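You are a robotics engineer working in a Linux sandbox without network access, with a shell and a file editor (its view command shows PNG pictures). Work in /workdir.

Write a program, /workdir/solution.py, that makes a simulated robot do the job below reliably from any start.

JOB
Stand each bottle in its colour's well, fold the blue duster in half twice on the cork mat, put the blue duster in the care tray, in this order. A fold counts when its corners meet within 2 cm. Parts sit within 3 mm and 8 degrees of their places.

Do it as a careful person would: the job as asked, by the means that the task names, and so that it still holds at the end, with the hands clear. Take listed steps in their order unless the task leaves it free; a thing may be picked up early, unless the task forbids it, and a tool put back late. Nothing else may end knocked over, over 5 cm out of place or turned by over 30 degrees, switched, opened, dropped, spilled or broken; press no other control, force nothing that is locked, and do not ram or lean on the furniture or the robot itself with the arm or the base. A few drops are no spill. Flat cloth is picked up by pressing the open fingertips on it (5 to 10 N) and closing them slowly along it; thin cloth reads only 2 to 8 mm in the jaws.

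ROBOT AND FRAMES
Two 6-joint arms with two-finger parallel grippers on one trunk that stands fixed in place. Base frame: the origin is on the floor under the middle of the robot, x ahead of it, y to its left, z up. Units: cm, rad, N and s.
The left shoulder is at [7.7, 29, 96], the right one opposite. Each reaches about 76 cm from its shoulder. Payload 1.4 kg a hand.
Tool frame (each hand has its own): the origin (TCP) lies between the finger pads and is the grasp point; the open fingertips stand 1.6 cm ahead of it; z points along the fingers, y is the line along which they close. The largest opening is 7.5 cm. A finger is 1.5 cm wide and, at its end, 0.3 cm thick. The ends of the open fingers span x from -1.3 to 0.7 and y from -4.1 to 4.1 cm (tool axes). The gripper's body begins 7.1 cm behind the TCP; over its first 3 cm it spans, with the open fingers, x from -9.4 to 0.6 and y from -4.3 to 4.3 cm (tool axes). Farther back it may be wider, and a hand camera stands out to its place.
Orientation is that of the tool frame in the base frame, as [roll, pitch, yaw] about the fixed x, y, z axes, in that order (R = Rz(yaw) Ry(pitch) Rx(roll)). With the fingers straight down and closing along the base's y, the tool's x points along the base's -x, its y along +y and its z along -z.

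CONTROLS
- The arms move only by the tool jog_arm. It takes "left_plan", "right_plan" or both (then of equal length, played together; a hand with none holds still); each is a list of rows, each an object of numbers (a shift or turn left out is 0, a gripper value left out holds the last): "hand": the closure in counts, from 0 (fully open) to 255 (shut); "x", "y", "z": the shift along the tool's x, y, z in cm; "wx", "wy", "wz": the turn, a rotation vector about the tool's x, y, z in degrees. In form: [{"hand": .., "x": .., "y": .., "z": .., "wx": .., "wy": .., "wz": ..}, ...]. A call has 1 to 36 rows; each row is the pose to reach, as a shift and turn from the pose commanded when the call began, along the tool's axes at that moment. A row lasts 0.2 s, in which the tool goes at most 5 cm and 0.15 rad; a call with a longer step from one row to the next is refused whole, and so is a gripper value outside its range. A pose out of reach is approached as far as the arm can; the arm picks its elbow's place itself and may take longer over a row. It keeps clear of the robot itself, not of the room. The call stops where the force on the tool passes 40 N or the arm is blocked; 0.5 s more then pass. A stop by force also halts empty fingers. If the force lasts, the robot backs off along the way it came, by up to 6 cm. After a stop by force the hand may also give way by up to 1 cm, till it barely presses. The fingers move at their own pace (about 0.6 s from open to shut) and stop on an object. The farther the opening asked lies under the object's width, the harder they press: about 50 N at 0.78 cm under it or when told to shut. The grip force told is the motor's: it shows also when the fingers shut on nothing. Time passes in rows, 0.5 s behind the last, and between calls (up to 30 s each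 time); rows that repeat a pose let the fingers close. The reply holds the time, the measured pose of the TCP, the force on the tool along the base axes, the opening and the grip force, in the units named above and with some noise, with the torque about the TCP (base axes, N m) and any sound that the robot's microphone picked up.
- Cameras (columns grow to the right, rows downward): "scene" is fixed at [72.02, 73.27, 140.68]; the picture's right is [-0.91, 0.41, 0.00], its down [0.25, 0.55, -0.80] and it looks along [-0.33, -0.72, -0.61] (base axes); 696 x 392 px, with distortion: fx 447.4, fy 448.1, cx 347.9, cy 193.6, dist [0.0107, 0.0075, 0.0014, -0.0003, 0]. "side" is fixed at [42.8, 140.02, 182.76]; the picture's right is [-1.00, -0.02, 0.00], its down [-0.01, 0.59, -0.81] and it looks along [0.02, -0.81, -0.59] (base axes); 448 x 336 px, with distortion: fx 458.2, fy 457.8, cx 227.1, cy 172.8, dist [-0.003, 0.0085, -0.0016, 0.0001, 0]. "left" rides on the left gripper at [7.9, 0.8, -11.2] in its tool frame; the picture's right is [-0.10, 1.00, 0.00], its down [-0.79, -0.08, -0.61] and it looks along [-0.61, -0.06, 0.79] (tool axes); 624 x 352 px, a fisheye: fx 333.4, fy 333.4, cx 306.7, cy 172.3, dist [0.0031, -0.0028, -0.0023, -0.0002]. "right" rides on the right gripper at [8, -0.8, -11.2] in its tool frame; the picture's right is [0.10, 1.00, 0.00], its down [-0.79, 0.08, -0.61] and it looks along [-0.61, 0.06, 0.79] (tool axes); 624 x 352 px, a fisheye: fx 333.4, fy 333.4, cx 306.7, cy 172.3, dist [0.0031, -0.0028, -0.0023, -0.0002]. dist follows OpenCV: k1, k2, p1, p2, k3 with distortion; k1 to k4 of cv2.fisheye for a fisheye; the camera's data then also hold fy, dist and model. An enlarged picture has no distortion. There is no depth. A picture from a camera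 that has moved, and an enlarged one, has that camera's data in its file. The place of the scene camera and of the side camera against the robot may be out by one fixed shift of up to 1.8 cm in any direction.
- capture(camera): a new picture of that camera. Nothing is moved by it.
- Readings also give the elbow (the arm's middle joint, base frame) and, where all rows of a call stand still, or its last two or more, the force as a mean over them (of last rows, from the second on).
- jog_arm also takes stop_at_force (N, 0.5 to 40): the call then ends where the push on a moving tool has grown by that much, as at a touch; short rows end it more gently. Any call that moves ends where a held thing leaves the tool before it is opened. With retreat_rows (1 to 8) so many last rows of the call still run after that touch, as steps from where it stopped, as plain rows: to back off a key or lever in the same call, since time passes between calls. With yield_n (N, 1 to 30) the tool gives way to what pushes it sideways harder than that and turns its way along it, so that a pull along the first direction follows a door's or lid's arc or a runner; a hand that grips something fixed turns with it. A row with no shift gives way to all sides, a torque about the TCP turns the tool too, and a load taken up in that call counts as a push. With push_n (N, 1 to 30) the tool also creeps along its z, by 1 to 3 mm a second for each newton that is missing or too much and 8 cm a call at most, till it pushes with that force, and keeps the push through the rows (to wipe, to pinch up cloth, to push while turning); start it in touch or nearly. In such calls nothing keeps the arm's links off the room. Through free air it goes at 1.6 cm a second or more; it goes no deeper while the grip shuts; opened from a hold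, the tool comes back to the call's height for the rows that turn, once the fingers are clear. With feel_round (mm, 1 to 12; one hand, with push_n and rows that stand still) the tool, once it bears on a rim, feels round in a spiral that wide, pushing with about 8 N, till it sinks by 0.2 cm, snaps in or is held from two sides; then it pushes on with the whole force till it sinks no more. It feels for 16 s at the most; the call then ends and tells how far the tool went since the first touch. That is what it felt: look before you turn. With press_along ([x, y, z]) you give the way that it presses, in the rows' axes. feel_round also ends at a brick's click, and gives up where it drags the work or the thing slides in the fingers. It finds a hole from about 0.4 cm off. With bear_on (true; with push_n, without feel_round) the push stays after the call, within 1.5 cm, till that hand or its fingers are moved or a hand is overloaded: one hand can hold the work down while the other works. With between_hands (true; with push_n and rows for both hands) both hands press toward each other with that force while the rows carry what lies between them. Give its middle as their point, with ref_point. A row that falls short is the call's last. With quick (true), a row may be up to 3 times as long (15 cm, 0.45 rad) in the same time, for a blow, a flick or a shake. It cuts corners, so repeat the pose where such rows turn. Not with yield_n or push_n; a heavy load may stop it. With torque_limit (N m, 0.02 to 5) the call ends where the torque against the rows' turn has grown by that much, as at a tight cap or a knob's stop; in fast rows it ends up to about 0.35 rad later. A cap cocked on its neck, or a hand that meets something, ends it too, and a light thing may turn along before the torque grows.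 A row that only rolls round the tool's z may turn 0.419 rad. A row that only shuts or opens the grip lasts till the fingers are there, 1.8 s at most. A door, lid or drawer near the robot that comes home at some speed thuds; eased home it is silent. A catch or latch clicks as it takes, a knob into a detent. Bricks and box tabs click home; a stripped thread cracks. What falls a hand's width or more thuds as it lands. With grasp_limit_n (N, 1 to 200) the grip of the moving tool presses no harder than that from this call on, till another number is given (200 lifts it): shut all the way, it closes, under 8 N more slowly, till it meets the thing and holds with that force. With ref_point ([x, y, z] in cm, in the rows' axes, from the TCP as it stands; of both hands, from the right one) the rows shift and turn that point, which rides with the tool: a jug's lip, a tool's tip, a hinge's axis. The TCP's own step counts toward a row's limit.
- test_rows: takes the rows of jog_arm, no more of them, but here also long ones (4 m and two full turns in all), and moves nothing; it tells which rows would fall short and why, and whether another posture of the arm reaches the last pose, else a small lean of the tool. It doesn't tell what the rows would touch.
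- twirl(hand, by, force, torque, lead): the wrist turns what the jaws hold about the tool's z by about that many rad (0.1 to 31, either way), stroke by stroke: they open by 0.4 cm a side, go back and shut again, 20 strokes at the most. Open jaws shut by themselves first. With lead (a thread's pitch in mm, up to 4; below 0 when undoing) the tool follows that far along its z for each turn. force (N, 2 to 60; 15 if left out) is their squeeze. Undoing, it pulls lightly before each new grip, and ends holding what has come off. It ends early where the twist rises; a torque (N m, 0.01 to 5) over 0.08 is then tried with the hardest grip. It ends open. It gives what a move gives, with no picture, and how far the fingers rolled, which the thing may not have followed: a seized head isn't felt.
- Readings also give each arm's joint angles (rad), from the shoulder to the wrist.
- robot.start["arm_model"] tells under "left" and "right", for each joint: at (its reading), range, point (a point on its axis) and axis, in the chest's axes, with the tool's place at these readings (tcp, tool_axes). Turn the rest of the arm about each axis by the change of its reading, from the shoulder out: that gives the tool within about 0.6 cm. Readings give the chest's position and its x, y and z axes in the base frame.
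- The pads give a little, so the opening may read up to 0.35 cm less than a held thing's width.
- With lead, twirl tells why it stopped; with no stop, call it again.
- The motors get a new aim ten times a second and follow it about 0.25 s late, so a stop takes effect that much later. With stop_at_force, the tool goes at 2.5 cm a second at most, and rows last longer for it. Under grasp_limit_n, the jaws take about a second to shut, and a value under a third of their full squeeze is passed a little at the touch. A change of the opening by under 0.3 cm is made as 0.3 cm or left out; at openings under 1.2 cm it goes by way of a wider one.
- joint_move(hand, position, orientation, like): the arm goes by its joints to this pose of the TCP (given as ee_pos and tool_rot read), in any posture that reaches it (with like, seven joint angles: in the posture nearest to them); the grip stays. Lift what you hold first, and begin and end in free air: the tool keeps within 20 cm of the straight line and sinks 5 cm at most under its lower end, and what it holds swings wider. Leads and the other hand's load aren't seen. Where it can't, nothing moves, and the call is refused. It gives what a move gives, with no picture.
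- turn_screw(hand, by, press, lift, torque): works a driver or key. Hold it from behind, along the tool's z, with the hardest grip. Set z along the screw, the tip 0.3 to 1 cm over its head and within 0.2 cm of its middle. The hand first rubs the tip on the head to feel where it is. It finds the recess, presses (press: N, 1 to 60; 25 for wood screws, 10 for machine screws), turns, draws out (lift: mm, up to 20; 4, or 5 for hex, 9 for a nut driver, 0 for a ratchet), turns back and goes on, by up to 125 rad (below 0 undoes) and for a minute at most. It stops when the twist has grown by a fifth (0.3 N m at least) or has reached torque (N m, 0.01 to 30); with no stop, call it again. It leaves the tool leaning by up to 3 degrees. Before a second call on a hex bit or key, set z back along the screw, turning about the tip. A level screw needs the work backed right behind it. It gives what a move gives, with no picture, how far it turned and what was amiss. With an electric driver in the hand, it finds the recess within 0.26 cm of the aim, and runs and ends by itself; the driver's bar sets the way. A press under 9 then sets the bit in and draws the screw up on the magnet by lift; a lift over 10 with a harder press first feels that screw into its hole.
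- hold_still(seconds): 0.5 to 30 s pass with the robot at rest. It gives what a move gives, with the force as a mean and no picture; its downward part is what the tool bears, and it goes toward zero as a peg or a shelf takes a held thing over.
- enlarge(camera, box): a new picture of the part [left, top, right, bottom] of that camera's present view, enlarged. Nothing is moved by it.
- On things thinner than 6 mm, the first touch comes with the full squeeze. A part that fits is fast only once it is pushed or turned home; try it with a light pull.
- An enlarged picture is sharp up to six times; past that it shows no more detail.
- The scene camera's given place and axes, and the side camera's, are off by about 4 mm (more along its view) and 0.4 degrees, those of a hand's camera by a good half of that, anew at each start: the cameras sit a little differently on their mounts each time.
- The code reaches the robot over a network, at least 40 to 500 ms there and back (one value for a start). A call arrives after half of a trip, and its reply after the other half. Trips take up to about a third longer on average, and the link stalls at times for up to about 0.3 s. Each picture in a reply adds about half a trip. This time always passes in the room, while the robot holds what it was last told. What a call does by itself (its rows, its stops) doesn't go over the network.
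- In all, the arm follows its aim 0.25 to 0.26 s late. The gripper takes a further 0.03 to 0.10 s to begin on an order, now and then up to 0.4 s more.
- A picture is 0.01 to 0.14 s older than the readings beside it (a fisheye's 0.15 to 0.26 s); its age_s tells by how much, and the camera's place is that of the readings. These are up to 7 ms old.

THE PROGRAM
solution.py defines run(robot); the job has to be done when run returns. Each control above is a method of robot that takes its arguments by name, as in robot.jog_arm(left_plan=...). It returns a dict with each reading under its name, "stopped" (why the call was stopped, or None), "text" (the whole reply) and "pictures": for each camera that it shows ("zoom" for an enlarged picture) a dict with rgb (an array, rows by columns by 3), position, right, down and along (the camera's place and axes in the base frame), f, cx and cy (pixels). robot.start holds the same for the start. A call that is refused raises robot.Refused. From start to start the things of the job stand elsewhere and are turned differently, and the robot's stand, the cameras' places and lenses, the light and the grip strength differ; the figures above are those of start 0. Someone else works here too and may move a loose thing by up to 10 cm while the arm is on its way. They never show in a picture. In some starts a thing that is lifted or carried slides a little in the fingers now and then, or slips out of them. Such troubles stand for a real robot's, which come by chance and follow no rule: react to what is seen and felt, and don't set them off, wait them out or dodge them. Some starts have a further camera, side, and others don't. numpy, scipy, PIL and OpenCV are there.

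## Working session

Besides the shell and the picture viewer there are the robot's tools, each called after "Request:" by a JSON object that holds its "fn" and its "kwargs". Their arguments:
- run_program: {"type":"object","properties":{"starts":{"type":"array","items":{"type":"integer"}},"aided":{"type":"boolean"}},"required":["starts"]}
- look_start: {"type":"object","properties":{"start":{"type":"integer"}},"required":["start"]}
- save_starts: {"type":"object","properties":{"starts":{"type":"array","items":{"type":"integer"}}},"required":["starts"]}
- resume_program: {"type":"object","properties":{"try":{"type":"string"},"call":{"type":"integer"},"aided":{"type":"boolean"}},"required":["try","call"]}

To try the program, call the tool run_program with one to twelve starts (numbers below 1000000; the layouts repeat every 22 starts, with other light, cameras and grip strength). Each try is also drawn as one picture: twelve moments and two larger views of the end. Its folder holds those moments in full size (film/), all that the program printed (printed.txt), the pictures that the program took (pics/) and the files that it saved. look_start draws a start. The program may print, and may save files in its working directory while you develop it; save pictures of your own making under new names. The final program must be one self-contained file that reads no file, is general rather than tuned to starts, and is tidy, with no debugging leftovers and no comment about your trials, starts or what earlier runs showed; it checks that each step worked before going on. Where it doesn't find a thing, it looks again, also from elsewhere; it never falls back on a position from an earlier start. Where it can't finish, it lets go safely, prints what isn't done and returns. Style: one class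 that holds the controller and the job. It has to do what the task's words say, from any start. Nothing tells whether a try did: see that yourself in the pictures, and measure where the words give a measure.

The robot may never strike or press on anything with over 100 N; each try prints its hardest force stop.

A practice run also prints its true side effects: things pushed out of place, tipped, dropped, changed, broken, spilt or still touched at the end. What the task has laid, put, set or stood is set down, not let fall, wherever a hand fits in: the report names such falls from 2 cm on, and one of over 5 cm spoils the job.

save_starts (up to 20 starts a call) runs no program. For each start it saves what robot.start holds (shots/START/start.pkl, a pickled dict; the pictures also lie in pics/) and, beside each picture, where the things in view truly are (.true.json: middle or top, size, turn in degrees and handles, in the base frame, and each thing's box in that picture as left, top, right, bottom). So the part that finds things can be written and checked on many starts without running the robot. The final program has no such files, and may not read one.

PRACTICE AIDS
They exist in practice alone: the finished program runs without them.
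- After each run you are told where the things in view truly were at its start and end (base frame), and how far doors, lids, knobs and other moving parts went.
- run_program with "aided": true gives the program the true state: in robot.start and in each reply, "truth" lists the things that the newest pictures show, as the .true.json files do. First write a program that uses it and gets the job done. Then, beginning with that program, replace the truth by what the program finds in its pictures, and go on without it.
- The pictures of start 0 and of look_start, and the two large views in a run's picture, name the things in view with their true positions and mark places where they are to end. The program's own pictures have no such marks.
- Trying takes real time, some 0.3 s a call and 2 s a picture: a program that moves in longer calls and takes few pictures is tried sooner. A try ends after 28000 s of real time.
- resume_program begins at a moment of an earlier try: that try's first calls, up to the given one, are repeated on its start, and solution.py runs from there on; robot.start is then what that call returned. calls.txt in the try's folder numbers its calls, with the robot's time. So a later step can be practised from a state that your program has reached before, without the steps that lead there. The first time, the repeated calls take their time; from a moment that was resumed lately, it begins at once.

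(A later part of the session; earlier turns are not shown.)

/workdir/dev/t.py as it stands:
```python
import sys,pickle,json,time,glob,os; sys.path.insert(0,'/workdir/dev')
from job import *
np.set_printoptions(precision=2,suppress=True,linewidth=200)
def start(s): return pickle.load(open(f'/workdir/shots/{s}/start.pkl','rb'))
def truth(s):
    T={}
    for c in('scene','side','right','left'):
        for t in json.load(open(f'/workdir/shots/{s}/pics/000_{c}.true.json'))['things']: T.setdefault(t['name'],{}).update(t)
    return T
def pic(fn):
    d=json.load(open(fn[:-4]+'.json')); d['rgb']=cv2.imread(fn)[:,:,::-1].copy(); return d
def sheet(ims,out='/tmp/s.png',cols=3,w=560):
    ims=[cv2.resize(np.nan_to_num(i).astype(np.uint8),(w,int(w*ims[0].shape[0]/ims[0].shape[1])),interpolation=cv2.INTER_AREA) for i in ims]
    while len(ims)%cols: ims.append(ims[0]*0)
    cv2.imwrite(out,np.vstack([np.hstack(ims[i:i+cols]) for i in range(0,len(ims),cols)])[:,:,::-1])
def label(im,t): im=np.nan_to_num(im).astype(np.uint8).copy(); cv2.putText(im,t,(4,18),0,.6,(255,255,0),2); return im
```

```bash
cd /workdir; cat src/40_bottles.py; cat bak/src_087/60_fold.py | sed -n '/def fold_strip/,$p'
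```

```text
    # ------------------------------------------------------------ bottles and wells

    def search_well(self, colour, views, centre, half, step):
        """The best match of a coloured ring at the tray's height, and how much of it shows."""
        grid = at_height(plane_grid(centre, half + 4, step), self.bench + TRAY_HEIGHT)
        radius = norm(plane_grid(np.zeros(2), 4, step))
        ring = (radius > RING_RADII[0]) & (radius < RING_RADII[1])
        around = ~ring & (radius > 1.2) & (radius < 3.6)
        template = (ring / ring.sum() - around / around.sum()).astype(np.float32)
        scores = [cv2.filter2D(shows_colour(sample(view.rgb, project(view, grid)), colour)
                               .astype(np.float32), -1, template) for view in views]
        best = np.argmax(sum(np.maximum(score, 0) for score in scores))
        return grid.reshape(-1, 3)[best], max(score.flat[best] for score in scores)

    def find_well(self, colour, views):
        """Look for a well's ring and note its place. Tells whether it was seen."""
        place, score = self.search_well(colour, views, self.mat - [0, 20, 0], 45, 0.25)
        if score > 0.25:
            self.wells[colour] = self.search_well(colour, views, place, 0.5, 0.05)[0]
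        return score > 0.25

    def search_fallen(self, colour, views):
        """The foot and the axis of the best match of a lying bottle, and its scores."""
        grid = at_height(plane_grid(self.mat - [0, 20, 0], 45, 0.3), self.bench + 3)
        shares = sum(shows_colour(sample(view.rgb, project(view, grid)), colour) * 1.0 for view in views)
        label = self.ground(grid.reshape(-1, 3)[ndimage.uniform_filter(shares, 11).argmax()])
        matches = []
        for axis in at_height(direction(np.arange(0, 2 * np.pi, 0.15)).T, 0):
            feet = at_height(plane_grid(label - np.mean(LABEL_SPAN) * axis, 3, 0.3), label[2] + BOTTLE_RADIUS)
            matches.append((*match_bottle(colour, views, feet, axis), axis))
        return max(matches, key=lambda match: match[1].sum())

    def find_bottle(self, colour, views):
        """Look for a bottle and note where it stands or lies. Tells whether it was seen."""
        feet = at_height(plane_grid(self.mat - [0, 20, 0], 42, 0.3), self.bench + TRAY_FLOOR / 2)
        foot, scores = match_bottle(colour, views, feet, UP)
        self.lying.pop(colour, None)
        if colour in self.dropped:
            end, lying_scores, axis = self.search_fallen(colour, views)
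            self.note("fallen?", scores, lying_scores, foot, end, axis)
            if lying_scores.sum() > scores.sum() and lying_scores.max() > 0.45:
                end, axis, _ = fit_rims(colour, views, bottle_rim, end, axis, [0.6, 0.6, 0.2, 0.08])
                self.lying[colour] = end, unit(axis * [1, 1, 0])
                self.bottles.pop(colour, None)
                return True
        if scores.max() > 0.45:
            foot = at_height(foot, self.bench + TRAY_FLOOR) if colour in self.seated else self.ground(foot)
            self.bottles[colour] = fit_rims(colour, views, bottle_rim, foot, UP, [0.6, 0.6, 0.2, 1e-3])[0]
        return scores.max() > 0.45

    def find_tray(self, views):
        """Find the wells, by their rings or the bottles in them, and from these the tray.

        Tells whether all were seen."""
        for colour in COLOURS:
            if not (self.find_bottle if colour in self.seated else self.find_well)(colour, views):
                return False
            if colour in self.seated:
                self.wells[colour] = at_height(self.bottles[colour], self.bench + TRAY_HEIGHT)
        rings = np.array(list(self.wells.values()))[:, :2]
        middle = rings.mean(0)
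        if norm(rings - middle).max() > 9:
            return False
        away = across(np.linalg.svd(rings - middle)[2][0])
        away *= np.sign(away @ middle)
        self.tray = SimpleNamespace(middle=middle - WELLS_FROM_TRAY_MIDDLE * away,
                                    bed=middle - WELLS_FROM_TRAY_BED * away, yaw=bearing(away))
        return True

    def find_kit(self, views, held=None):
        """Find the tray and the bottles. Tells whether all were seen."""
        loose = [colour for colour in COLOURS if colour not in self.seated and colour != held]
        return self.find_tray(views) and all(self.find_bottle(colour, views) for colour in loose)

    def seek_kit(self):
        """Look for bottles and tray, from more and more places till all are found."""
        for heading in (None, 0.3, -0.1, 0.7):
            if heading is not None:
                self.travel({"right": self.lookout("right", heading)}, FULL_OPENING)
            if norm(self.views["right"].tool[0] - self.reading("right")[0]) > 0.5:
                self.look("right")
            if self.find_kit([*map(self.look, self.fixed), self.views["right"]]):
                return
        raise Unfinished("a bottle or its well was not found")

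    def room(self, pose, opening, colour):
        """Least gap between the right hand and all but one bottle, less for want of reach."""
        gap = self.clearance(*self.body("right", pose, opening), ignore=colour)
        return min(gap, 1.5) + 20 * min(self.margin("right", pose) - 0.12, 0)

    def best_hold(self, colour, foot, tilt):
        """The roomiest pose of this lean round a bottle standing at `foot`, and its merit."""
        point, options = foot + BOTTLE_GRASP_HEIGHT * UP, []
        for aside in (0, 0.2, -0.2, 0.4, -0.4, 0.65, -0.65, 1.0, -1.0):
            axes = tool_axes(self.outward("right", point) + aside, tilt)
            places = point, point + CARRY_HEIGHT * UP, point - STAND_OFF * axes[:, 2]
            room = min(self.room((place, axes), BOTTLE_OPENING, colour) for place in places)
            options.append((room - 0.5 * abs(aside), (point, axes)))
        return max(options, key=lambda option: option[0])

    def plan_bottle(self, colour):
        """The best lean to take a bottle and to stand it in its well, and its merit."""
        feet = self.bottles[colour], at_height(self.wells[colour], self.bench + TRAY_FLOOR)
        steepest = FLATTEST_HOLD if self.past_rim(feet[0]) > 0 else 1.1
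        return max((min(self.best_hold(colour, foot, tilt)[0] for foot in feet) - 0.4 * abs(tilt - 0.45)
                    - 0.5 * (tilt > FLATTEST_HOLD), tilt) for tilt in np.arange(0.05, steepest, 0.1))

    def take_bottle(self, colour, tilt):
        """Come up to a bottle, look again, and grip it. Tells whether it is held."""
        point, axes = self.best_hold(colour, self.bottles[colour], tilt)[1]
        self.travel({"right": (point - STAND_OFF * axes[:, 2], axes)}, BOTTLE_OPENING)
        expected, view = self.bottles[colour], self.look("right")
        self.find_bottle(colour, [view])
        found = self.bottles.get(colour, expected)
        if found is expected or norm(found - expected) > 1.5:
            self.stand_back(colour)
            return False
        point = self.ground(found) + BOTTLE_GRASP_HEIGHT * UP
        if self.move({"right": [(point, axes)]}, speed=2.5) is None:
            self.settle({"right": (point, axes)}, 0.25)
            self.set_fingers(["right"], 0, grasp_limit_n=BOTTLE_GRIP)
            if self.holds_bottle():
                del self.bottles[colour]
                up = self.pose("right")[1][2]
                self.grip = -BOTTLE_GRASP_HEIGHT * up, up
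                return True
        self.let_go_of_bottle()
        self.stand_back(colour)
        return False

    def stand_back(self, colour):
        """After a mishap with a bottle, go where the hand's camera overlooks the tray."""
        self.dropped.add(colour)
        self.travel({"right": self.overlook("right", self.tray.middle)}, FULL_OPENING)

    def holds_bottle(self):
        return abs(self.opening("right") - 2 * BOTTLE_RADIUS) < 0.6

    def let_go_of_bottle(self, opening=BOTTLE_OPENING - 0.5):
        self.set_fingers(["right"], opening)
        self.shift("right", -STAND_OFF * self.pose("right")[1][:, 2])

    def watch_bottle(self, colour):
        """Note how the held bottle sits in the fingers, as its foot and its axis in tool axes."""
        view, (position, axes), fits = self.look("right"), self.pose("right"), []
        for slide in (0, 1.5, 3.0, 4.5):
            fits.append(fit_rims(colour, [view], bottle_rim,
                                 position + axes @ (self.grip[0] - slide * self.grip[1]),
                                 axes @ self.grip[1], [0.5, 0.5, 0.7, 0.06]))
            if fits[-1][2] > 0.7:
                break
        foot, axis, share = max(fits, key=lambda fit: fit[2])
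        if share > 0.55:
            self.grip = (foot - position) @ axes, axis @ axes
        self.note("held", self.grip[0], axis, [fit[2] for fit in fits], self.slide())

    def slide(self):
        """How far the held bottle has slid down in the fingers."""
        return -self.grip[0] @ self.grip[1] - BOTTLE_GRASP_HEIGHT

    def bottle_path(self, goal):
        """Poses that take the held bottle to this one, round what stands in the way."""
        position, axes = self.pose("right")
        start, spin = at_height(position, goal[0][2]), turn_vector(axes.T @ goal[1])
        vias = at_height(plane_grid((start + goal[0]) / 2, 12, 4), start[2]).reshape(-1, 3)
        ways = [[via] for via in sorted(vias, key=lambda p: norm(p - start) + norm(p - goal[0]))]
        for way in ways + [[place + BOTTLE_HEIGHT * UP for place in (start, goal[0])]]:
            places = np.array([start, *way, goal[0]])
            parts = np.r_[0, np.cumsum(norm(np.diff(places, axis=0)))] + 1e-6
            path = [(np.array([np.interp(part, parts, values) for values in places.T]),
                     axes @ turn(spin * part / parts[-1]))
                    for part in np.linspace(0, parts[-1], int(parts[-1] / 2.1) + 2)]
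            if all(self.clearance(pose[0][None] - 2 * UP, BOTTLE_RADIUS) > 1.2
                   and self.room(pose, 2 * BOTTLE_RADIUS, None) > 0.3 for pose in path[2:-1]):
                break
        return path

    def carry_bottle(self, colour, goal):
        """Take the held bottle to a pose, low over the bench. Wherever it could catch on the tray,
        go in short legs and look before each whether it has slid; if it has slid far, stop where
        it can be stood. Tells whether it got there."""
        path = self.bottle_path(goal)
        risky = [abs(self.past_rim(position)) < BOTTLE_RADIUS + 1 for position, _ in path]
        stops = [0]
        for k in range(1, len(path)):
            if risky[k] and (len(stops) == 1 or k - stops[-1] > 1):
                stops.append(k)
        for first, last in zip(stops, stops[1:] + [len(path)]):
            before = self.slide()
            if first:
                self.watch_bottle(colour)
                if self.slide() > LONGEST_SLIDE and not risky[first - 1]:
                    return False
            leg = path[first - (first > 0 and self.slide() > before + 0.5):last]
            self.move({"right": [(position + self.slide() * UP, axes) for position, axes in leg]})
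            if not self.holds_bottle():
                return False
        return True

    def sight_well(self, colour):
        """The middle of the well's ring in the last picture of the held bottle, or None."""
        view, (position, axes) = self.views["right"], self.pose("right")
        girth = at_height(direction(np.arange(0, 2 * np.pi, 0.4)).T, 0) * (BOTTLE_RADIUS + 0.12)
        blank_out(view, np.array([position + axes @ (self.grip[0] + z * self.grip[1]) + girth
                                  for z in (0, CAP_SPAN[0])]))
        ring = self.search_well(colour, [view], self.wells[colour], 2.0, 0.1)[0]
        ring, _, share = fit_rims(colour, [view], ring_rim, ring, UP, [0.6, 0.6, 0.4, 1e-3])
        self.note("ring", ring, ring - self.wells[colour], share)
        return ring if share > 0.15 else None

    def lower_bottle(self, ring):
        """Lower the held bottle into the ring, and up again if it meets the rim. Tells if it's in."""
        axes, grip = self.pose("right")[1], self.grip
        lean = np.cross(axes @ grip[1], UP)
        axes = turn(unit(lean) * max(norm(lean) - 0.025, 0)) @ axes

        def step_to(height):
            self.move({"right": [(ring + height * UP - axes @ grip[0], axes)]}, speed=0.7)
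            position, turned = self.pose("right")
            self.note("step", height, position + turned @ grip[0] - ring)
            return position + turned @ grip[0] - ring

        off = step_to(1.4)
        for _ in range(6):
            if norm(off[:2]) < 0.15 and off[2] < 0.8 or norm(off[:2]) > 1:
                break
            off = step_to(max(min(off[2] - 0.4, 0.7), min(off[2], 0.3)))
        depth = TRAY_HEIGHT - TRAY_FLOOR
        if norm(off[:2]) < 0.5 and any(step_to(-1.0)[2] < -0.55 for _ in range(2)):
            if any(step_to(-depth - 0.1)[2] < 0.6 - depth for _ in range(2)):
                return True
        self.shift("right", (1.8 - off[2] + depth) * UP)
        return False

    def bring_bottle(self, colour, tilt, short):
        """Carry the held bottle to a place this far short of its well, and look at it there.

        Tells whether it got there."""
        floor = at_height(self.wells[colour], self.bench + TRAY_FLOOR)
        point, axes = self.best_hold(colour, floor, tilt)[1]
        point = point + at_height(-short * direction(self.tray.yaw), CARRY_HEIGHT)
        if not self.carry_bottle(colour, (point, axes)):
            return False
        self.watch_bottle(colour)
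        return True

    def seat_bottle(self, colour, tilt):
        """Carry the held bottle over the tray's floor, look whether the tray is still there, put
        the bottle in its well and let go. Where that fails, the bottle has slid, or the hand lies
        too flat to see the well, stand it on the tray's floor to be taken anew."""
        for attempt in range(4):
            if (not self.bring_bottle(colour, tilt, 12) or tilt > FLATTEST_HOLD
                    or self.slide() > LONGEST_SLIDE or attempt == 3):
                break
            self.find_kit([self.look(name) for name in self.fixed], colour)
            if not self.bring_bottle(colour, tilt, 0):
                break
            ring = self.sight_well(colour)
            if self.slide() <= LONGEST_SLIDE and ring is not None and self.lower_bottle(ring):
                self.let_go_of_bottle()
                foot, axis, share = fit_rims(colour, [self.look("right")], bottle_rim,
                                             self.ground(ring), UP, [0.5, 0.5, 0.7, 0.01])
                self.note("seated", foot - self.ground(ring), axis, share)
                if share > 0.3 and norm(foot - self.ground(ring)) < 1.2:
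                    self.seated.add(colour)
                    self.dropped.discard(colour)
                return
            if not self.holds_bottle():
                break
        if self.holds_bottle():
            self.set_bottle_down()
        self.let_go_of_bottle()
        self.stand_back(colour)

    def set_bottle_down(self):
        (position, axes), (foot, axis) = self.pose("right"), self.grip
        floor = self.ground(position + axes @ foot)
        axes = turn(np.cross(axes @ axis, UP)) @ axes
        for height in (1.2, -0.2):
            self.move({"right": [(floor + height * UP - axes @ foot, axes)]}, speed=1.0)

    def holds_on_fallen(self, colour):
        """Ways to grip a lying bottle by its body or its cap: their merits, the poses, and the
        widths that the fingers meet."""
        foot, axis = self.lying[colour]
        side = np.cross(UP, axis)
        for (height, radius), along, aside, sense in itertools.product(
                ((7.0, BOTTLE_RADIUS), (CAP_MIDDLE, CAP_RADIUS)), (0.7, 0.4, 0, -0.4, -0.8),
                (0, 0.3, -0.3, 0.6, -0.6), (1, -1)):
            axes = turn(axis * aside) @ turn(side * along) @ np.c_[-sense * axis, sense * side, -UP]
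            point = foot + height * axis - 0.7 * axes[:, 2]
            if radius == BOTTLE_RADIUS or along < 0.5:
                room = min(self.room((point - back * axes[:, 2], axes), 2 * radius + 1, None)
                           for back in (0, STAND_OFF))
                yield min(room, 0.6) - 0.3 * abs(aside) + 0.2 * radius, (point, axes), 2 * radius

    def plan_raising(self, colour):
        """The best hold on a lying bottle, its width, and the pose that then stands it on the
        tray's floor. Where none does, that pose lays it across the floor for a better hold."""
        foot, axis = self.lying[colour]
        ahead, options = at_height(direction(self.tray.yaw), 0), []
        frame, left = np.c_[axis, np.cross(UP, axis), UP], np.cross(UP, ahead)
        floors = [self.ground(self.tray.bed) + x * ahead + y * left for x, y in ((0, 0), (-2, 6), (-2, -6))]
        ends = [(0, floor, turn(UP * spin) @ np.c_[UP, left, -ahead])
                for floor in floors for spin in np.arange(0, 2 * np.pi, 0.35)]
        ends += [(-0.8, floor - 5.4 * way + BOTTLE_RADIUS * UP, np.c_[way, np.cross(UP, way), UP])
                 for floor in floors[:1] for way in (left, -left)]
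        for merit, (point, axes), width in sorted(self.holds_on_fallen(colour), key=lambda hold: -hold[0]):
            for bonus, end, turned in ends:
                if options and merit + bonus <= max(option[0] for option in options):
                    continue
                goal = end + turned @ frame.T @ (point - foot), turned @ frame.T @ axes
                room = min(self.room((place, goal[1]), width + 1, None) for place in (
                    goal[0], goal[0] + SWING_HEIGHT * UP, goal[0] - STAND_OFF * goal[1][:, 2]))
                options.append((merit + bonus + min(room - 0.4, 0), (point, axes), width, goal))
        return max(options, key=lambda option: option[0])

    def raise_bottle(self, colour):
        """Take a fallen bottle, turn it in the air and set it down in the tray."""
        merit, (point, axes), width, goal = self.plan_raising(colour)
        self.note("raising", merit, point, stance_of(axes), width, goal[0], stance_of(goal[1]))
        self.travel({"right": (point - STAND_OFF * axes[:, 2], axes)}, BOTTLE_OPENING)
        foot, axis = self.lying[colour]
        if self.find_bottle(colour, [self.look("right")]) and colour in self.lying:
            (seen_foot, seen_axis), height = self.lying[colour], (point - foot) @ axis
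            shift = seen_foot - foot + height * (seen_axis - axis)
            if norm(shift) < 2 and seen_axis @ axis > 0.95:
                point, axes = point + shift * [1, 1, 0], turn(np.cross(axis, seen_axis)) @ axes
                for back in (3.0, 0.0):
                    self.move({"right": [(point - back * axes[:, 2], axes)]}, 2.0, width + 1)
                    self.settle({"right": (point - back * axes[:, 2], axes)}, 0.25)
                self.set_fingers(["right"], 0, grasp_limit_n=BOTTLE_GRIP)
                if abs(self.opening("right") - width) < 0.6 and not self.shift("right", SWING_HEIGHT * UP):
                    if not self.travel({"right": (goal[0] + SWING_HEIGHT * UP, goal[1])}):
                        for height, speed in ((1.5, 3.0), (-0.2, 0.8)):
                            self.move({"right": [(goal[0] + height * UP, goal[1])]}, speed)
                self.let_go_of_bottle(width + 1.5)
        self.stand_back(colour)

    def stand_bottles(self):
        for _ in range(14):
            self.seek_kit()
            self.seated |= {colour for colour, foot in self.bottles.items()
                            if norm(foot[:2] - self.wells[colour][:2]) < 1.2}
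            if len(self.seated) == len(COLOURS):
                return
            if self.lying:
                self.raise_bottle(next(iter(self.lying)))
                continue
            plans = {colour: self.plan_bottle(colour) for colour in COLOURS if colour not in self.seated}
            colour = max(plans, key=lambda c: plans[c][0] - 0.02 * self.bottles[c][0])
            self.note("plans", plans)
            if self.take_bottle(colour, plans[colour][1]):
                self.seat_bottle(colour, plans[colour][1])
        raise Unfinished("a bottle could not be stood in its well")
    def fold_strip(self, duster, box):
        """Fold the halved duster in the same way, with one hand. Tells whether it came to that.

        Only at the first crease does a pinch take both layers. The ridge that it leaves is pinched
        again, farther and farther along, till the hand has it near its middle."""
        hand, facing, start = "left", bearing(box.ahead), box.at(0, 0.5) + self.v["bias2"] * box.left
        if not self.try_pinch({hand: ridge(start + self.v["inset"] * box.ahead, box.ahead, 7.0, facing)}, duster, 1.5):
            return False
        stances = {hand: self.stance(hand)}
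        start = start + box.left * ((self.tip(hand)[:2] - start) @ box.left)
        for distance, height in self.v["walk"]:
            self.set_fingers([hand], 5.0)
            place = {hand: start + distance * box.ahead}
            stances = self.stances_for([{hand: self.on_mat(place[hand], height)}], {hand: upright(facing)}, stances, place)[0]
            self.move({hand: [self.tip_pose(self.tip(hand) + 1.5 * UP, stances[hand]),
                              *(self.hover(place, level, stances)[hand] for level in (4, height + 1))]}, 2.0)
            self.settle(self.hover(place, height, stances), 0.2)
            self.jog({hand: [make_row(opening=opening) for opening in (4, 3, 2, 1, 0)]})
            self.set_fingers([hand], 0)
            self.note("PINCH walk", self.opening(hand))
            self.shift(hand, 1.5 * UP)
        self.stage("pinched2")
        lane = {hand: self.work_place() + [distance + 1.5, 8]}
        self.lead({hand: [self.tip(hand) + 6 * UP]}, {hand: upright(facing)}, 3)
        self.sweep(lane, across(AHEAD), [(10, 17), (15, 17.5)], {hand: upright(0)}, 3)
        self.stage("hung2")
        self.sweep(lane, across(AHEAD), [(13.5, 14), (8.5, 8), (3.5, 4), (0, 2.8)], {hand: np.array([0, self.v["lean2"], 0])}, 3)
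        held = self.holds_duster(hand)
        self.release({hand: -1.5 * across(AHEAD)}, 3.0)
        self.duster_place = self.work_place() + [HALF_SIDE / 2 + 1.5, 12]
        return held

    def stow(self, duster, box):
        """Take the folded duster by its last crease and draw it over the rim into the tray.

        Tells whether it came to that."""
        rim = box.at(self.v["part3"], 0)
        spot = scoop(rim, box.left, self.v["bite3"], 3.6, bearing(box.ahead), step=0.3)
        if not self.try_pinch({"right": spot}, duster, 1.5):
            return False
        self.stage("pinched3")
        self.sweep({"right": self.tip("right")[:2]}, -box.left, [(3, 3), (9, 6)], {"right": self.stance("right")})
        self.find_tray([self.look(name) for name in self.fixed])
        ahead = direction(self.tray.yaw)
        way = -across(ahead)
        self.sweep({"right": self.tray.bed + (self.v["part3"] - 0.5) * HALF_SIDE * ahead}, way,
                   [(-12, 6), (-7.5, 5), (-4, 3.5), (self.v["end3"], 2.4)],
                   {"right": np.r_[-0.5 * way, self.tray.yaw + spot.facing - bearing(box.ahead)]})
        held = self.holds_duster("right")
        self.duster_place = self.tray.bed
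        self.stage("in3")
        self.release({"right": self.v["wipe3"] * way}, 3.0)
        return held

    def look_into_tray(self):
        self.travel({"right": self.reachable("right", at_height(self.tray.bed - [8, 0], self.bench + 22), 0.0)}, FULL_OPENING)
        return self.look_at_duster(["right"])

    def fold_and_stow_duster(self):
        folds, keeper, ironed = 0, None, False
        for _ in range(self.rounds):
            if self.state["t"] > self.v["until"]:
                break
            if not keeper:
                self.let_go(HANDS)
            duster = self.survey_duster(keeper)
            box = box_of(duster)
            shown = folds_shown(box)
            self.note("BOX", folds, keeper, shown, box.at(0, 0) - self.mat[:2], np.degrees(bearing(box.ahead)), box.size, box.filled)
            self.stage("survey%d" % folds, at=duster.middle, size=32)
            if keeper and duster.area > 0.7 * DUSTER_SIDE ** 2:
                keeper = None
            elif folds == shown == 2:
                self.save()
                if self.stow(duster, box):
                    box = box_of(self.look_into_tray())
                    self.note("BOX tray", box.at(0.5, 0.5) - self.tray.bed, np.degrees(bearing(box.ahead)), box.size, box.filled)
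                    self.stage("tray", at=self.tray.bed, size=26)
                    return
            elif folds and shown == 1:
                self.save()
                folds = 1 + self.fold_strip(duster, box)
            elif shown == 0 and not keeper and not ironed:
                self.save()
                self.iron_corners(duster, box)
                ironed = True
            elif shown == 0 and not keeper:
                folds = int(self.fold_in_half(duster, box))
            else:
                folds, ironed, keeper = 0, False, self.spread(duster, keeper)
        raise Unfinished("the duster could not be folded and put in the tray")
```

```bash
cd /workdir; ls bak dev runs | head -150 | tr '\n' ' '; which gcc g++ cc clang; python3 -c "import mujoco" ; python3 -c "import numba"; cat dev/ex.py; grep -n "STAGE\|EXP" runs/088_start110/log.txt | tail -40 | cut -c1-220
```

```text
bak: src_082 src_086 src_087  dev: __pycache__ armchk.py armfit.npy armfit.pkl armfit.py armfit2.py armfit3.py b.py build.sh callpics.py chk.py cp.py crop.py ctl.py curls.py dg.py drift.py e1.py e2.py e3.py e4.py e5.py edges.py elbow.py ex.py exp.py fc.py feet.py geo2.py grips.py harness.py job.py kin.py kit.py maps.py miss.py mock.py multi.py pics.py ps.py replay.py shorts.py sum.py t.py tools.py top.py tops.py tray.py why.py  runs: 003_start0 004_start0 004_start22 005_start0 005_start2 005_start3 005_start6 006_start2 006_start3 006_start6 007_start3 008_start0 008_start2 009_start0 009_start2 010_start0 010_start2 011_start0 011_start11 011_start2 011_start5 012_start2 013_start5 014_start2 015_start2 016_start1 016_start10 016_start15 016_start19 016_start3 016_start4 016_start7 016_start8 017_start0 018_start1 018_start12 018_start13 018_start14 018_start15 018_start20 018_start21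 018_start3 018_start4 018_start9 019_start4 020_start4 021_start4 022_start4 023_start4 024_start4 025_start4 026_start4 027_start4 028_start4 029_start4 030_start4 031_start4 032_start4 033_start4 034_start4 035_start4 036_start4 037_start4 038_start4 039_start4 040_start4 041_start4 042_start4 043_start4 044_start4 045_start4 046_start4 047_start4 048_start4 049_start4 050_start4 051_start0 051_start1 051_start10 051_start2 051_start21 051_start3 051_start4 051_start5 051_start6 051_start7 052_start0 052_start1 052_start2 052_start3 052_start4 052_start5 053_start0 from t import *
import re
from callpics import fit
ims=[]
for r in sys.argv[1].split(','):
    d=glob.glob(f'/workdir/runs/{r}*')[0]; print('==',d[-11:]); L=open(d+'/log.txt').read().split('\n')
    fs=[f for f in sorted(glob.glob(d+'/pics/*.png'),key=lambda f:int(os.path.basename(f).split('_')[0])) if not os.path.basename(f).startswith('000')]
    pics=[i for i,l in enumerate(L) if re.match(r'  #\d+ (enlarge|capture)',l)]; fs=fs[-len(pics):]
    for i,l in enumerate(L):
        if re.match(r'VARIANT|GRIP|HUNG|EXP|PINCH|pressed|stances|Trace|\w*Error',l): print(l.strip()[:170])
        elif 'STOP' in l or 'SHORT' in l: print(l.split()[0],l[max(l.find('STOP'),l.find('SHORT')):][:110].strip())
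        if l.startswith('STAGE') and (len(sys.argv)<4 or l.split()[1] in sys.argv[3].split(',')): ims.append((d.split('/')[-1][:3]+' '+l.split()[1],fs[pics.index(max(p for p in pics if p<i))]))
cols=int(sys.argv[2]); w=1400//cols; asp=float(os.environ.get("A",.62))
sheet([label(fit(np.clip(pic(f)['rgb']*1.3,0,255).astype(np.uint8),w,int(w*asp)),t) for t,f in ims],cols=cols,w=w)
296:STAGE survey0 203 [6.9 8.1 2.8] [-22.9 -30.5  27.6]
297:EXP survey0 ((7.50, -19.20, 0.30), (-21.80, -18.80, -0.10), (-20.60, 10.70, 0.10), (6.50, 7.90, 2.50)) d [27.1 27.2 29.3 29.5 38.9 41. ] 3D [27.3 41. ]
309:STAGE survey0 211 [-25.    0.8  27.4] [-24.7 -50.6  21.1]
310:EXP survey0 ((7.50, -19.20, 0.30), (-21.80, -18.80, -0.10), (-20.60, 10.70, 0.10), (7.30, 8.40, 1.00)) d [27.6 28.  29.3 29.5 39.8 41. ] 3D [28. 41.]
325:STAGE ironed 218 [7.4 8.3 0.4] [-24.7 -50.6  21.1]
326:EXP ironed ((7.50, -19.20, 0.30), (-21.80, -18.80, -0.10), (-20.60, 10.70, 0.10), (8.00, 8.60, 1.30)) d [27.8 28.7 29.3 29.5 40.5 41. ] 3D [28.7 41. ]
340:STAGE survey0 224 [-24.8   1.2  27.3] [-24.5 -50.4  21. ]
341:EXP survey0 ((7.50, -19.20, 0.30), (-21.80, -18.80, -0.10), (-20.60, 10.70, 0.10), (7.90, 8.70, 1.30)) d [27.9 28.6 29.3 29.5 40.5 41. ] 3D [28.6 41. ]
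372:STAGE pinched1 244 [-6.8  8.8  2.7] [ -7.2 -16.9   2. ]
373:EXP pinched1 ((5.40, -19.10, 0.30), (-20.10, -18.60, 0.10), (-19.10, 11.00, 0.10), (5.40, 9.30, 1.30)) d [24.6 25.5 28.4 29.6 37.8 38.8] 3D [25.5 38.8]
376:STAGE hung1 246 [-1.3  7.9 17.1] [ -1.4 -17.9  17.1]
377:EXP hung1 ((-0.80, -20.00, 4.30), (-0.70, -19.90, 3.60), (-1.30, 9.70, 3.40), (0.30, 8.40, 4.10)) d [ 0.1  2.1 28.3 28.4 29.6 29.7] 3D [ 2.2 29.7]
389:STAGE survey1 254 [-27.2   0.8  27.4] [-24.7 -50.1  21.3]
390:EXP survey1 ((-2.90, -19.70, 0.50), (-2.90, -19.80, 0.10), (-3.20, 9.90, 0.30), (-3.10, 8.80, 1.50)) d [ 0.1  1.1 28.5 28.6 29.6 29.7] 3D [ 1.6 29.7]
418:STAGE lifted2 273 [-20.   10.    7.8] [-15.6  -0.7   3.9]
419:EXP lifted2 ((-3.50, -19.10, 0.50), (-3.40, -19.40, 0.10), (-3.90, 10.10, 0.20), (-4.00, 9.00, 1.50)) d [ 0.3  1.1 28.1 28.4 29.2 29.5] 3D [ 1.7 29.5]
424:STAGE under2 277 [-9.5  4.8  3.6] [-15.6  -0.7   3.8]
425:EXP under2 ((-3.50, -19.10, 0.50), (-3.40, -19.40, 0.10), (-2.30, 8.60, 0.20), (-2.60, 7.30, 1.50)) d [ 0.3  1.3 26.4 26.7 27.7 28. ] 3D [ 1.9 28. ]
433:STAGE taken2 283 [-9.5  6.9  1.5] [-17.2  -0.7   7.6]
434:EXP taken2 ((-3.50, -19.10, 0.50), (-3.50, -19.40, 0.10), (-2.10, 8.60, 0.20), (-2.60, 7.20, 1.60)) d [ 0.3  1.5 26.3 26.6 27.7 28. ] 3D [ 2. 28.]
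445:STAGE drawn2 291 [-9.3 16.2  1.7] [-23.1 -30.4  27.7]
446:EXP drawn2 ((-5.70, -12.30, 0.50), (-5.60, -12.60, 0.10), (-0.80, 16.70, 0.20), (-1.20, 15.40, 1.50)) d [ 0.3  1.4 28.1 28.3 29.4 29.7] 3D [ 1.9 29.7]
450:STAGE top2 293 [-11.3   3.4  11.6] [-23.1 -30.4  27.7]
451:EXP top2 ((-5.70, -12.30, 0.50), (-5.60, -12.60, 0.10), (-3.30, 3.00, 8.50), (-4.80, 3.20, 6.40)) d [ 0.3  1.5 15.5 15.5 15.8 15.8] 3D [ 2.6 17.9]
454:STAGE down2 295 [-13.8 -10.3   1.9] [-23.1 -30.4  27.7]
455:EXP down2 ((-5.70, -12.30, 0.70), (-5.60, -12.60, 0.10), (-6.60, -7.90, 0.40), (-6.70, -6.80, 0.80)) d [0.3 1.1 4.5 4.8 5.6 5.9] 3D [1.2 5.9]
468:STAGE survey2 304 [-14.6 -13.8   4.6] [-22.9 -31.3  27.5]
469:EXP survey2 ((-5.70, -12.30, 0.70), (-5.60, -12.60, 0.10), (-6.60, -7.90, 0.40), (-6.80, -6.90, 0.90)) d [0.3 1.  4.5 4.8 5.5 5.8] 3D [1.1 5.9]
485:STAGE pinched_turn 312 [-11.    0.4   2.3] [-22.9 -31.3  27.5]
486:EXP pinched_turn ((-5.70, -12.20, 0.70), (-5.60, -12.50, 0.10), (-6.30, -8.30, 0.40), (-6.30, -7.50, 1.00)) d [0.3 0.8 3.9 4.3 4.7 5. ] 3D [1.  5.1]
490:STAGE hung_turn 315 [-9.9  1.1 17.3] [-22.9 -31.4  27.5]
491:EXP hung_turn ((-4.90, 2.80, 3.20), (-4.90, 3.60, 3.10), (-4.10, 1.40, 4.00), (-5.70, 2.20, 4.00)) d [0.8 1.  1.6 1.6 1.8 2.3] 3D [1.3 2.5]
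503:STAGE survey2 323 [-27.4  -1.1  27.4] [-24.5 -50.3  21.1]
504:EXP survey2 ((-4.50, -1.00, 1.30), (-4.80, 0.50, 0.80), (-3.80, -3.40, 0.20), (-5.40, -2.40, 1.00)) d [1.5 1.7 1.9 2.5 3.  4. ] 3D [1.7 4.1]
519:STAGE pinched3 331 [-27.4  -1.1  27.4] [-10.  -13.9   1.4]
520:EXP pinched3 ((-4.50, -0.90, 1.30), (-4.70, 0.00, 1.30), (-3.80, -3.40, 0.20), (-5.40, -2.40, 1.00)) d [0.9 1.7 1.9 2.5 2.6 3.5] 3D [1.8 3.7]
526:STAGE in3 336 [-27.4  -1.1  27.4] [ -7.9 -49.    2.8]
527:EXP in3 ((-4.30, -34.70, 1.60), (-4.10, -34.70, 1.80), (-3.80, -35.30, 0.40), (-5.30, -35.60, 1.40)) d [0.2 0.7 0.8 1.3 1.5 1.5] 3D [1.4 1.8]
538:STAGE tray 343 [-27.4  -1.   27.4] [-16.7 -42.9  20. ]
539:EXP tray ((-4.30, -34.70, 1.60), (-4.00, -34.80, 1.70), (-3.80, -35.20, 0.40), (-5.30, -35.60, 1.40)) d [0.3 0.4 0.7 1.3 1.5 1.6] 3D [1.4 1.8]which: no gcc in (/usr/local/sbin:/usr/local/bin:/usr/sbin:/usr/bin:/sbin:/bin)
which: no g++ in (/usr/local/sbin:/usr/local/bin:/usr/sbin:/usr/bin:/sbin:/bin)
which: no cc in (/usr/local/sbin:/usr/local/bin:/usr/sbin:/usr/bin:/sbin:/bin)
which: no clang in (/usr/local/sbin:/usr/local/bin:/usr/sbin:/usr/bin:/sbin:/bin)
Traceback (most recent call last):
  File "<string>", line 1, in <module>
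    import numba
ModuleNotFoundError: No module named 'numba'
```

```bash
cd /workdir; cat dev/t.py; ls runs/088_start110/pics | tr '\n' ' ' | cut -c1-3000; sed -n 455,470p runs/088_start110/log.txt | cut -c1-160
```

```text
import sys,pickle,json,time,glob,os; sys.path.insert(0,'/workdir/dev')
from job import *
np.set_printoptions(precision=2,suppress=True,linewidth=200)
def start(s): return pickle.load(open(f'/workdir/shots/{s}/start.pkl','rb'))
def truth(s):
    T={}
    for c in('scene','side','right','left'):
        for t in json.load(open(f'/workdir/shots/{s}/pics/000_{c}.true.json'))['things']: T.setdefault(t['name'],{}).update(t)
    return T
def pic(fn):
    d=json.load(open(fn[:-4]+'.json')); d['rgb']=cv2.imread(fn)[:,:,::-1].copy(); return d
def sheet(ims,out='/tmp/s.png',cols=3,w=560):
    ims=[cv2.resize(np.nan_to_num(i).astype(np.uint8),(w,int(w*ims[0].shape[0]/ims[0].shape[1])),interpolation=cv2.INTER_AREA) for i in ims]
    while len(ims)%cols: ims.append(ims[0]*0)
    cv2.imwrite(out,np.vstack([np.hstack(ims[i:i+cols]) for i in range(0,len(ims),cols)])[:,:,::-1])
def label(im,t): im=np.nan_to_num(im).astype(np.uint8).copy(); cv2.putText(im,t,(4,18),0,.6,(255,255,0),2); return im
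000_left.json 000_left.png 000_right.json 000_right.png 000_scene.json 000_scene.png 000_side.json 000_side.png 002_left.json 002_left.png 003_right.json 003_right.png 006_right.json 006_right.png 008_left.json 008_left.png 009_right.json 009_right.png 010_scene.json 010_scene.png 011_side.json 011_side.png 014_right.json 014_right.png 016_right.json 016_right.png 021_right.json 021_right.png 028_right.json 028_right.png 029_scene.json 029_scene.png 030_side.json 030_side.png 033_right.json 033_right.png 039_right.json 039_right.png 041_right.json 041_right.png 043_right.json 043_right.png 046_right.json 046_right.png 048_right.json 048_right.png 051_right.json 051_right.png 052_scene.json 052_scene.png 053_side.json 053_side.png 055_right.json 055_right.png 057_right.json 057_right.png 060_right.json 060_right.png 069_right.json 069_right.png 070_scene.json 070_scene.png 071_side.json 071_side.png 073_right.json 073_right.png 078_right.json 078_right.png 081_right.json 081_right.png 083_right.json 083_right.png 086_right.json 086_right.png 087_scene.json 087_scene.png 088_side.json 088_side.png 090_right.json 090_right.png 092_right.json 092_right.png 095_right.json 095_right.png 104_right.json 104_right.png 105_scene.json 105_scene.png 106_side.json 106_side.png 108_right.json 108_right.png 113_right.json 113_right.png 115_right.json 115_right.png 118_right.json 118_right.png 120_right.json 120_right.png 122_right.json 122_right.png 124_right.json 124_right.png 125_scene.json 125_scene.png 126_side.json 126_side.png 128_right.json 128_right.png 130_right.json 130_right.png 133_right.json 133_right.png 143_right.json 143_right.png 144_scene.json 144_scene.png 145_side.json 145_side.png 147_zoom.json 147_zoom.png 148_zoom.json 148_zoom.png 149_left.json 149_left.png 150_zoom.json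 150_zoom.png 153_right.json 153_right.png 155_right.json 155_right.png 164_left.json 164_left.png 180_zoom.json 180_zoom.png 181_zoom.json 181_zoom.png 182_right.json 182_right.png 183_zoom.json 183_zoom.png 186_right.json 186_right.png 188_right.json 188_right.png 190_right.json 190_right.png 192_right.json 192_right.png 194_right.json 194_right.png 210_zoom.json 210_zoom.png 211_zoom.json 211_zoom.png 212_left.json 212_left.png 213_zoom.json 213_zoom.png 217_left.json 217_left.png 231_zoom.json 231_zoom.png 232_zoom.json 232_zoom.png 233_right.json 233_right.png 234_zoom.json 234_zoom.png 240_zoom.json 240_zoom.png 241_zoom.json 241_zoom.png 242_left.json 242_left.png 243_zoom.json 243_zoom.png 245_left.json 245_left.png 251_zoom.json 251_zoom.png 254_zoom.json 254_zoom.png 255_zoom.json 255_zoom.png 256_left.json 256_left.png 257_zoom.json 257_zoom.png 259_left.json 259_left.png 260_right.json 260_right.png 262_right.json 262_right.png 264_right.json 264_right.png 267_right.json 267_right.png 269_right.json 269_right.png 279_zoom.json 279_zoom.png 281_zoom.json 281_zoom.png 286_zoom.json 286_zoom.png 287_zoom.json 287_zoom.png 288_left.json 288_left.png 289_zoom.json 
EXP down2 ((-5.70, -12.30, 0.70), (-5.60, -12.60, 0.10), (-6.60, -7.90, 0.40), (-6.70, -6.80, 0.80)) d [0.3 1.1 4.5 4.8 5.6 5.9] 3D [1.2 5.9]
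  #296 t414.5 jog_arm n=1  l [38.42, 10.52, 77.11] F[-0.5, 1.0, 0.3] w2.96
  #297 t416.1 jog_arm n=7  l [37.77, 7.1, 79.35] F[-1.5, 1.3, 0.7] w2.96 SHORT left (row 5: the arm would meet the other arm; short by 1.7 cm and 0.052 rad)
  #298 t417.1 jog_arm n=1  l [37.91, 6.95, 79.62] F[-0.3, 0.5, -1.3] w4.46
  #299 t418.3 jog_arm n=6  l [37.86, 7.03, 79.58] F[-1.0, 0.9, -0.3] w4.46 SHORT left (row 3: the arm would meet the other arm; short by 2.0 cm and 0.052 rad)
  #300 t419.7 jog_arm n=11  l [37.85, 7.07, 79.67] F[1.4, -1.1, -0.7] w7.46 | r [30.13, -8.87, 103.39] F[-0.4, 0.1, -0.3] w7.46 SHORT left (row 1: the arm would
  #301 enlarge scene
  #302 enlarge side
  #303 capture left
MAP 303 area 198.12 hidden 0.24
TRUE corners ((-5.70, -12.30, 0.70), (-5.60, -12.60, 0.10), (-6.60, -7.90, 0.40), (-6.80, -6.90, 0.90)) open 0.25 top 77.80 sides [0.7 4.8 1.1 5.5] n 303
BOX 2 None None [-20.34 -10.69] -7.70 [15.15 13.43] 0.97
  #304 enlarge scene
STAGE survey2 304 [-14.6 -13.8   4.6] [-22.9 -31.3  27.5]
EXP survey2 ((-5.70, -12.30, 0.70), (-5.60, -12.60, 0.10), (-6.60, -7.90, 0.40), (-6.80, -6.90, 0.90)) d [0.3 1.  4.5 4.8 5.5 5.8] 3D [1.1 5.9]
CHECKPOINT 304 
```

```bash
cd /workdir/dev; A=.62 python3 ex.py 088_start110 3 survey0,survey1,survey2,tray,hung1,hung_turn > /dev/null
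```

```text
(no output)
```

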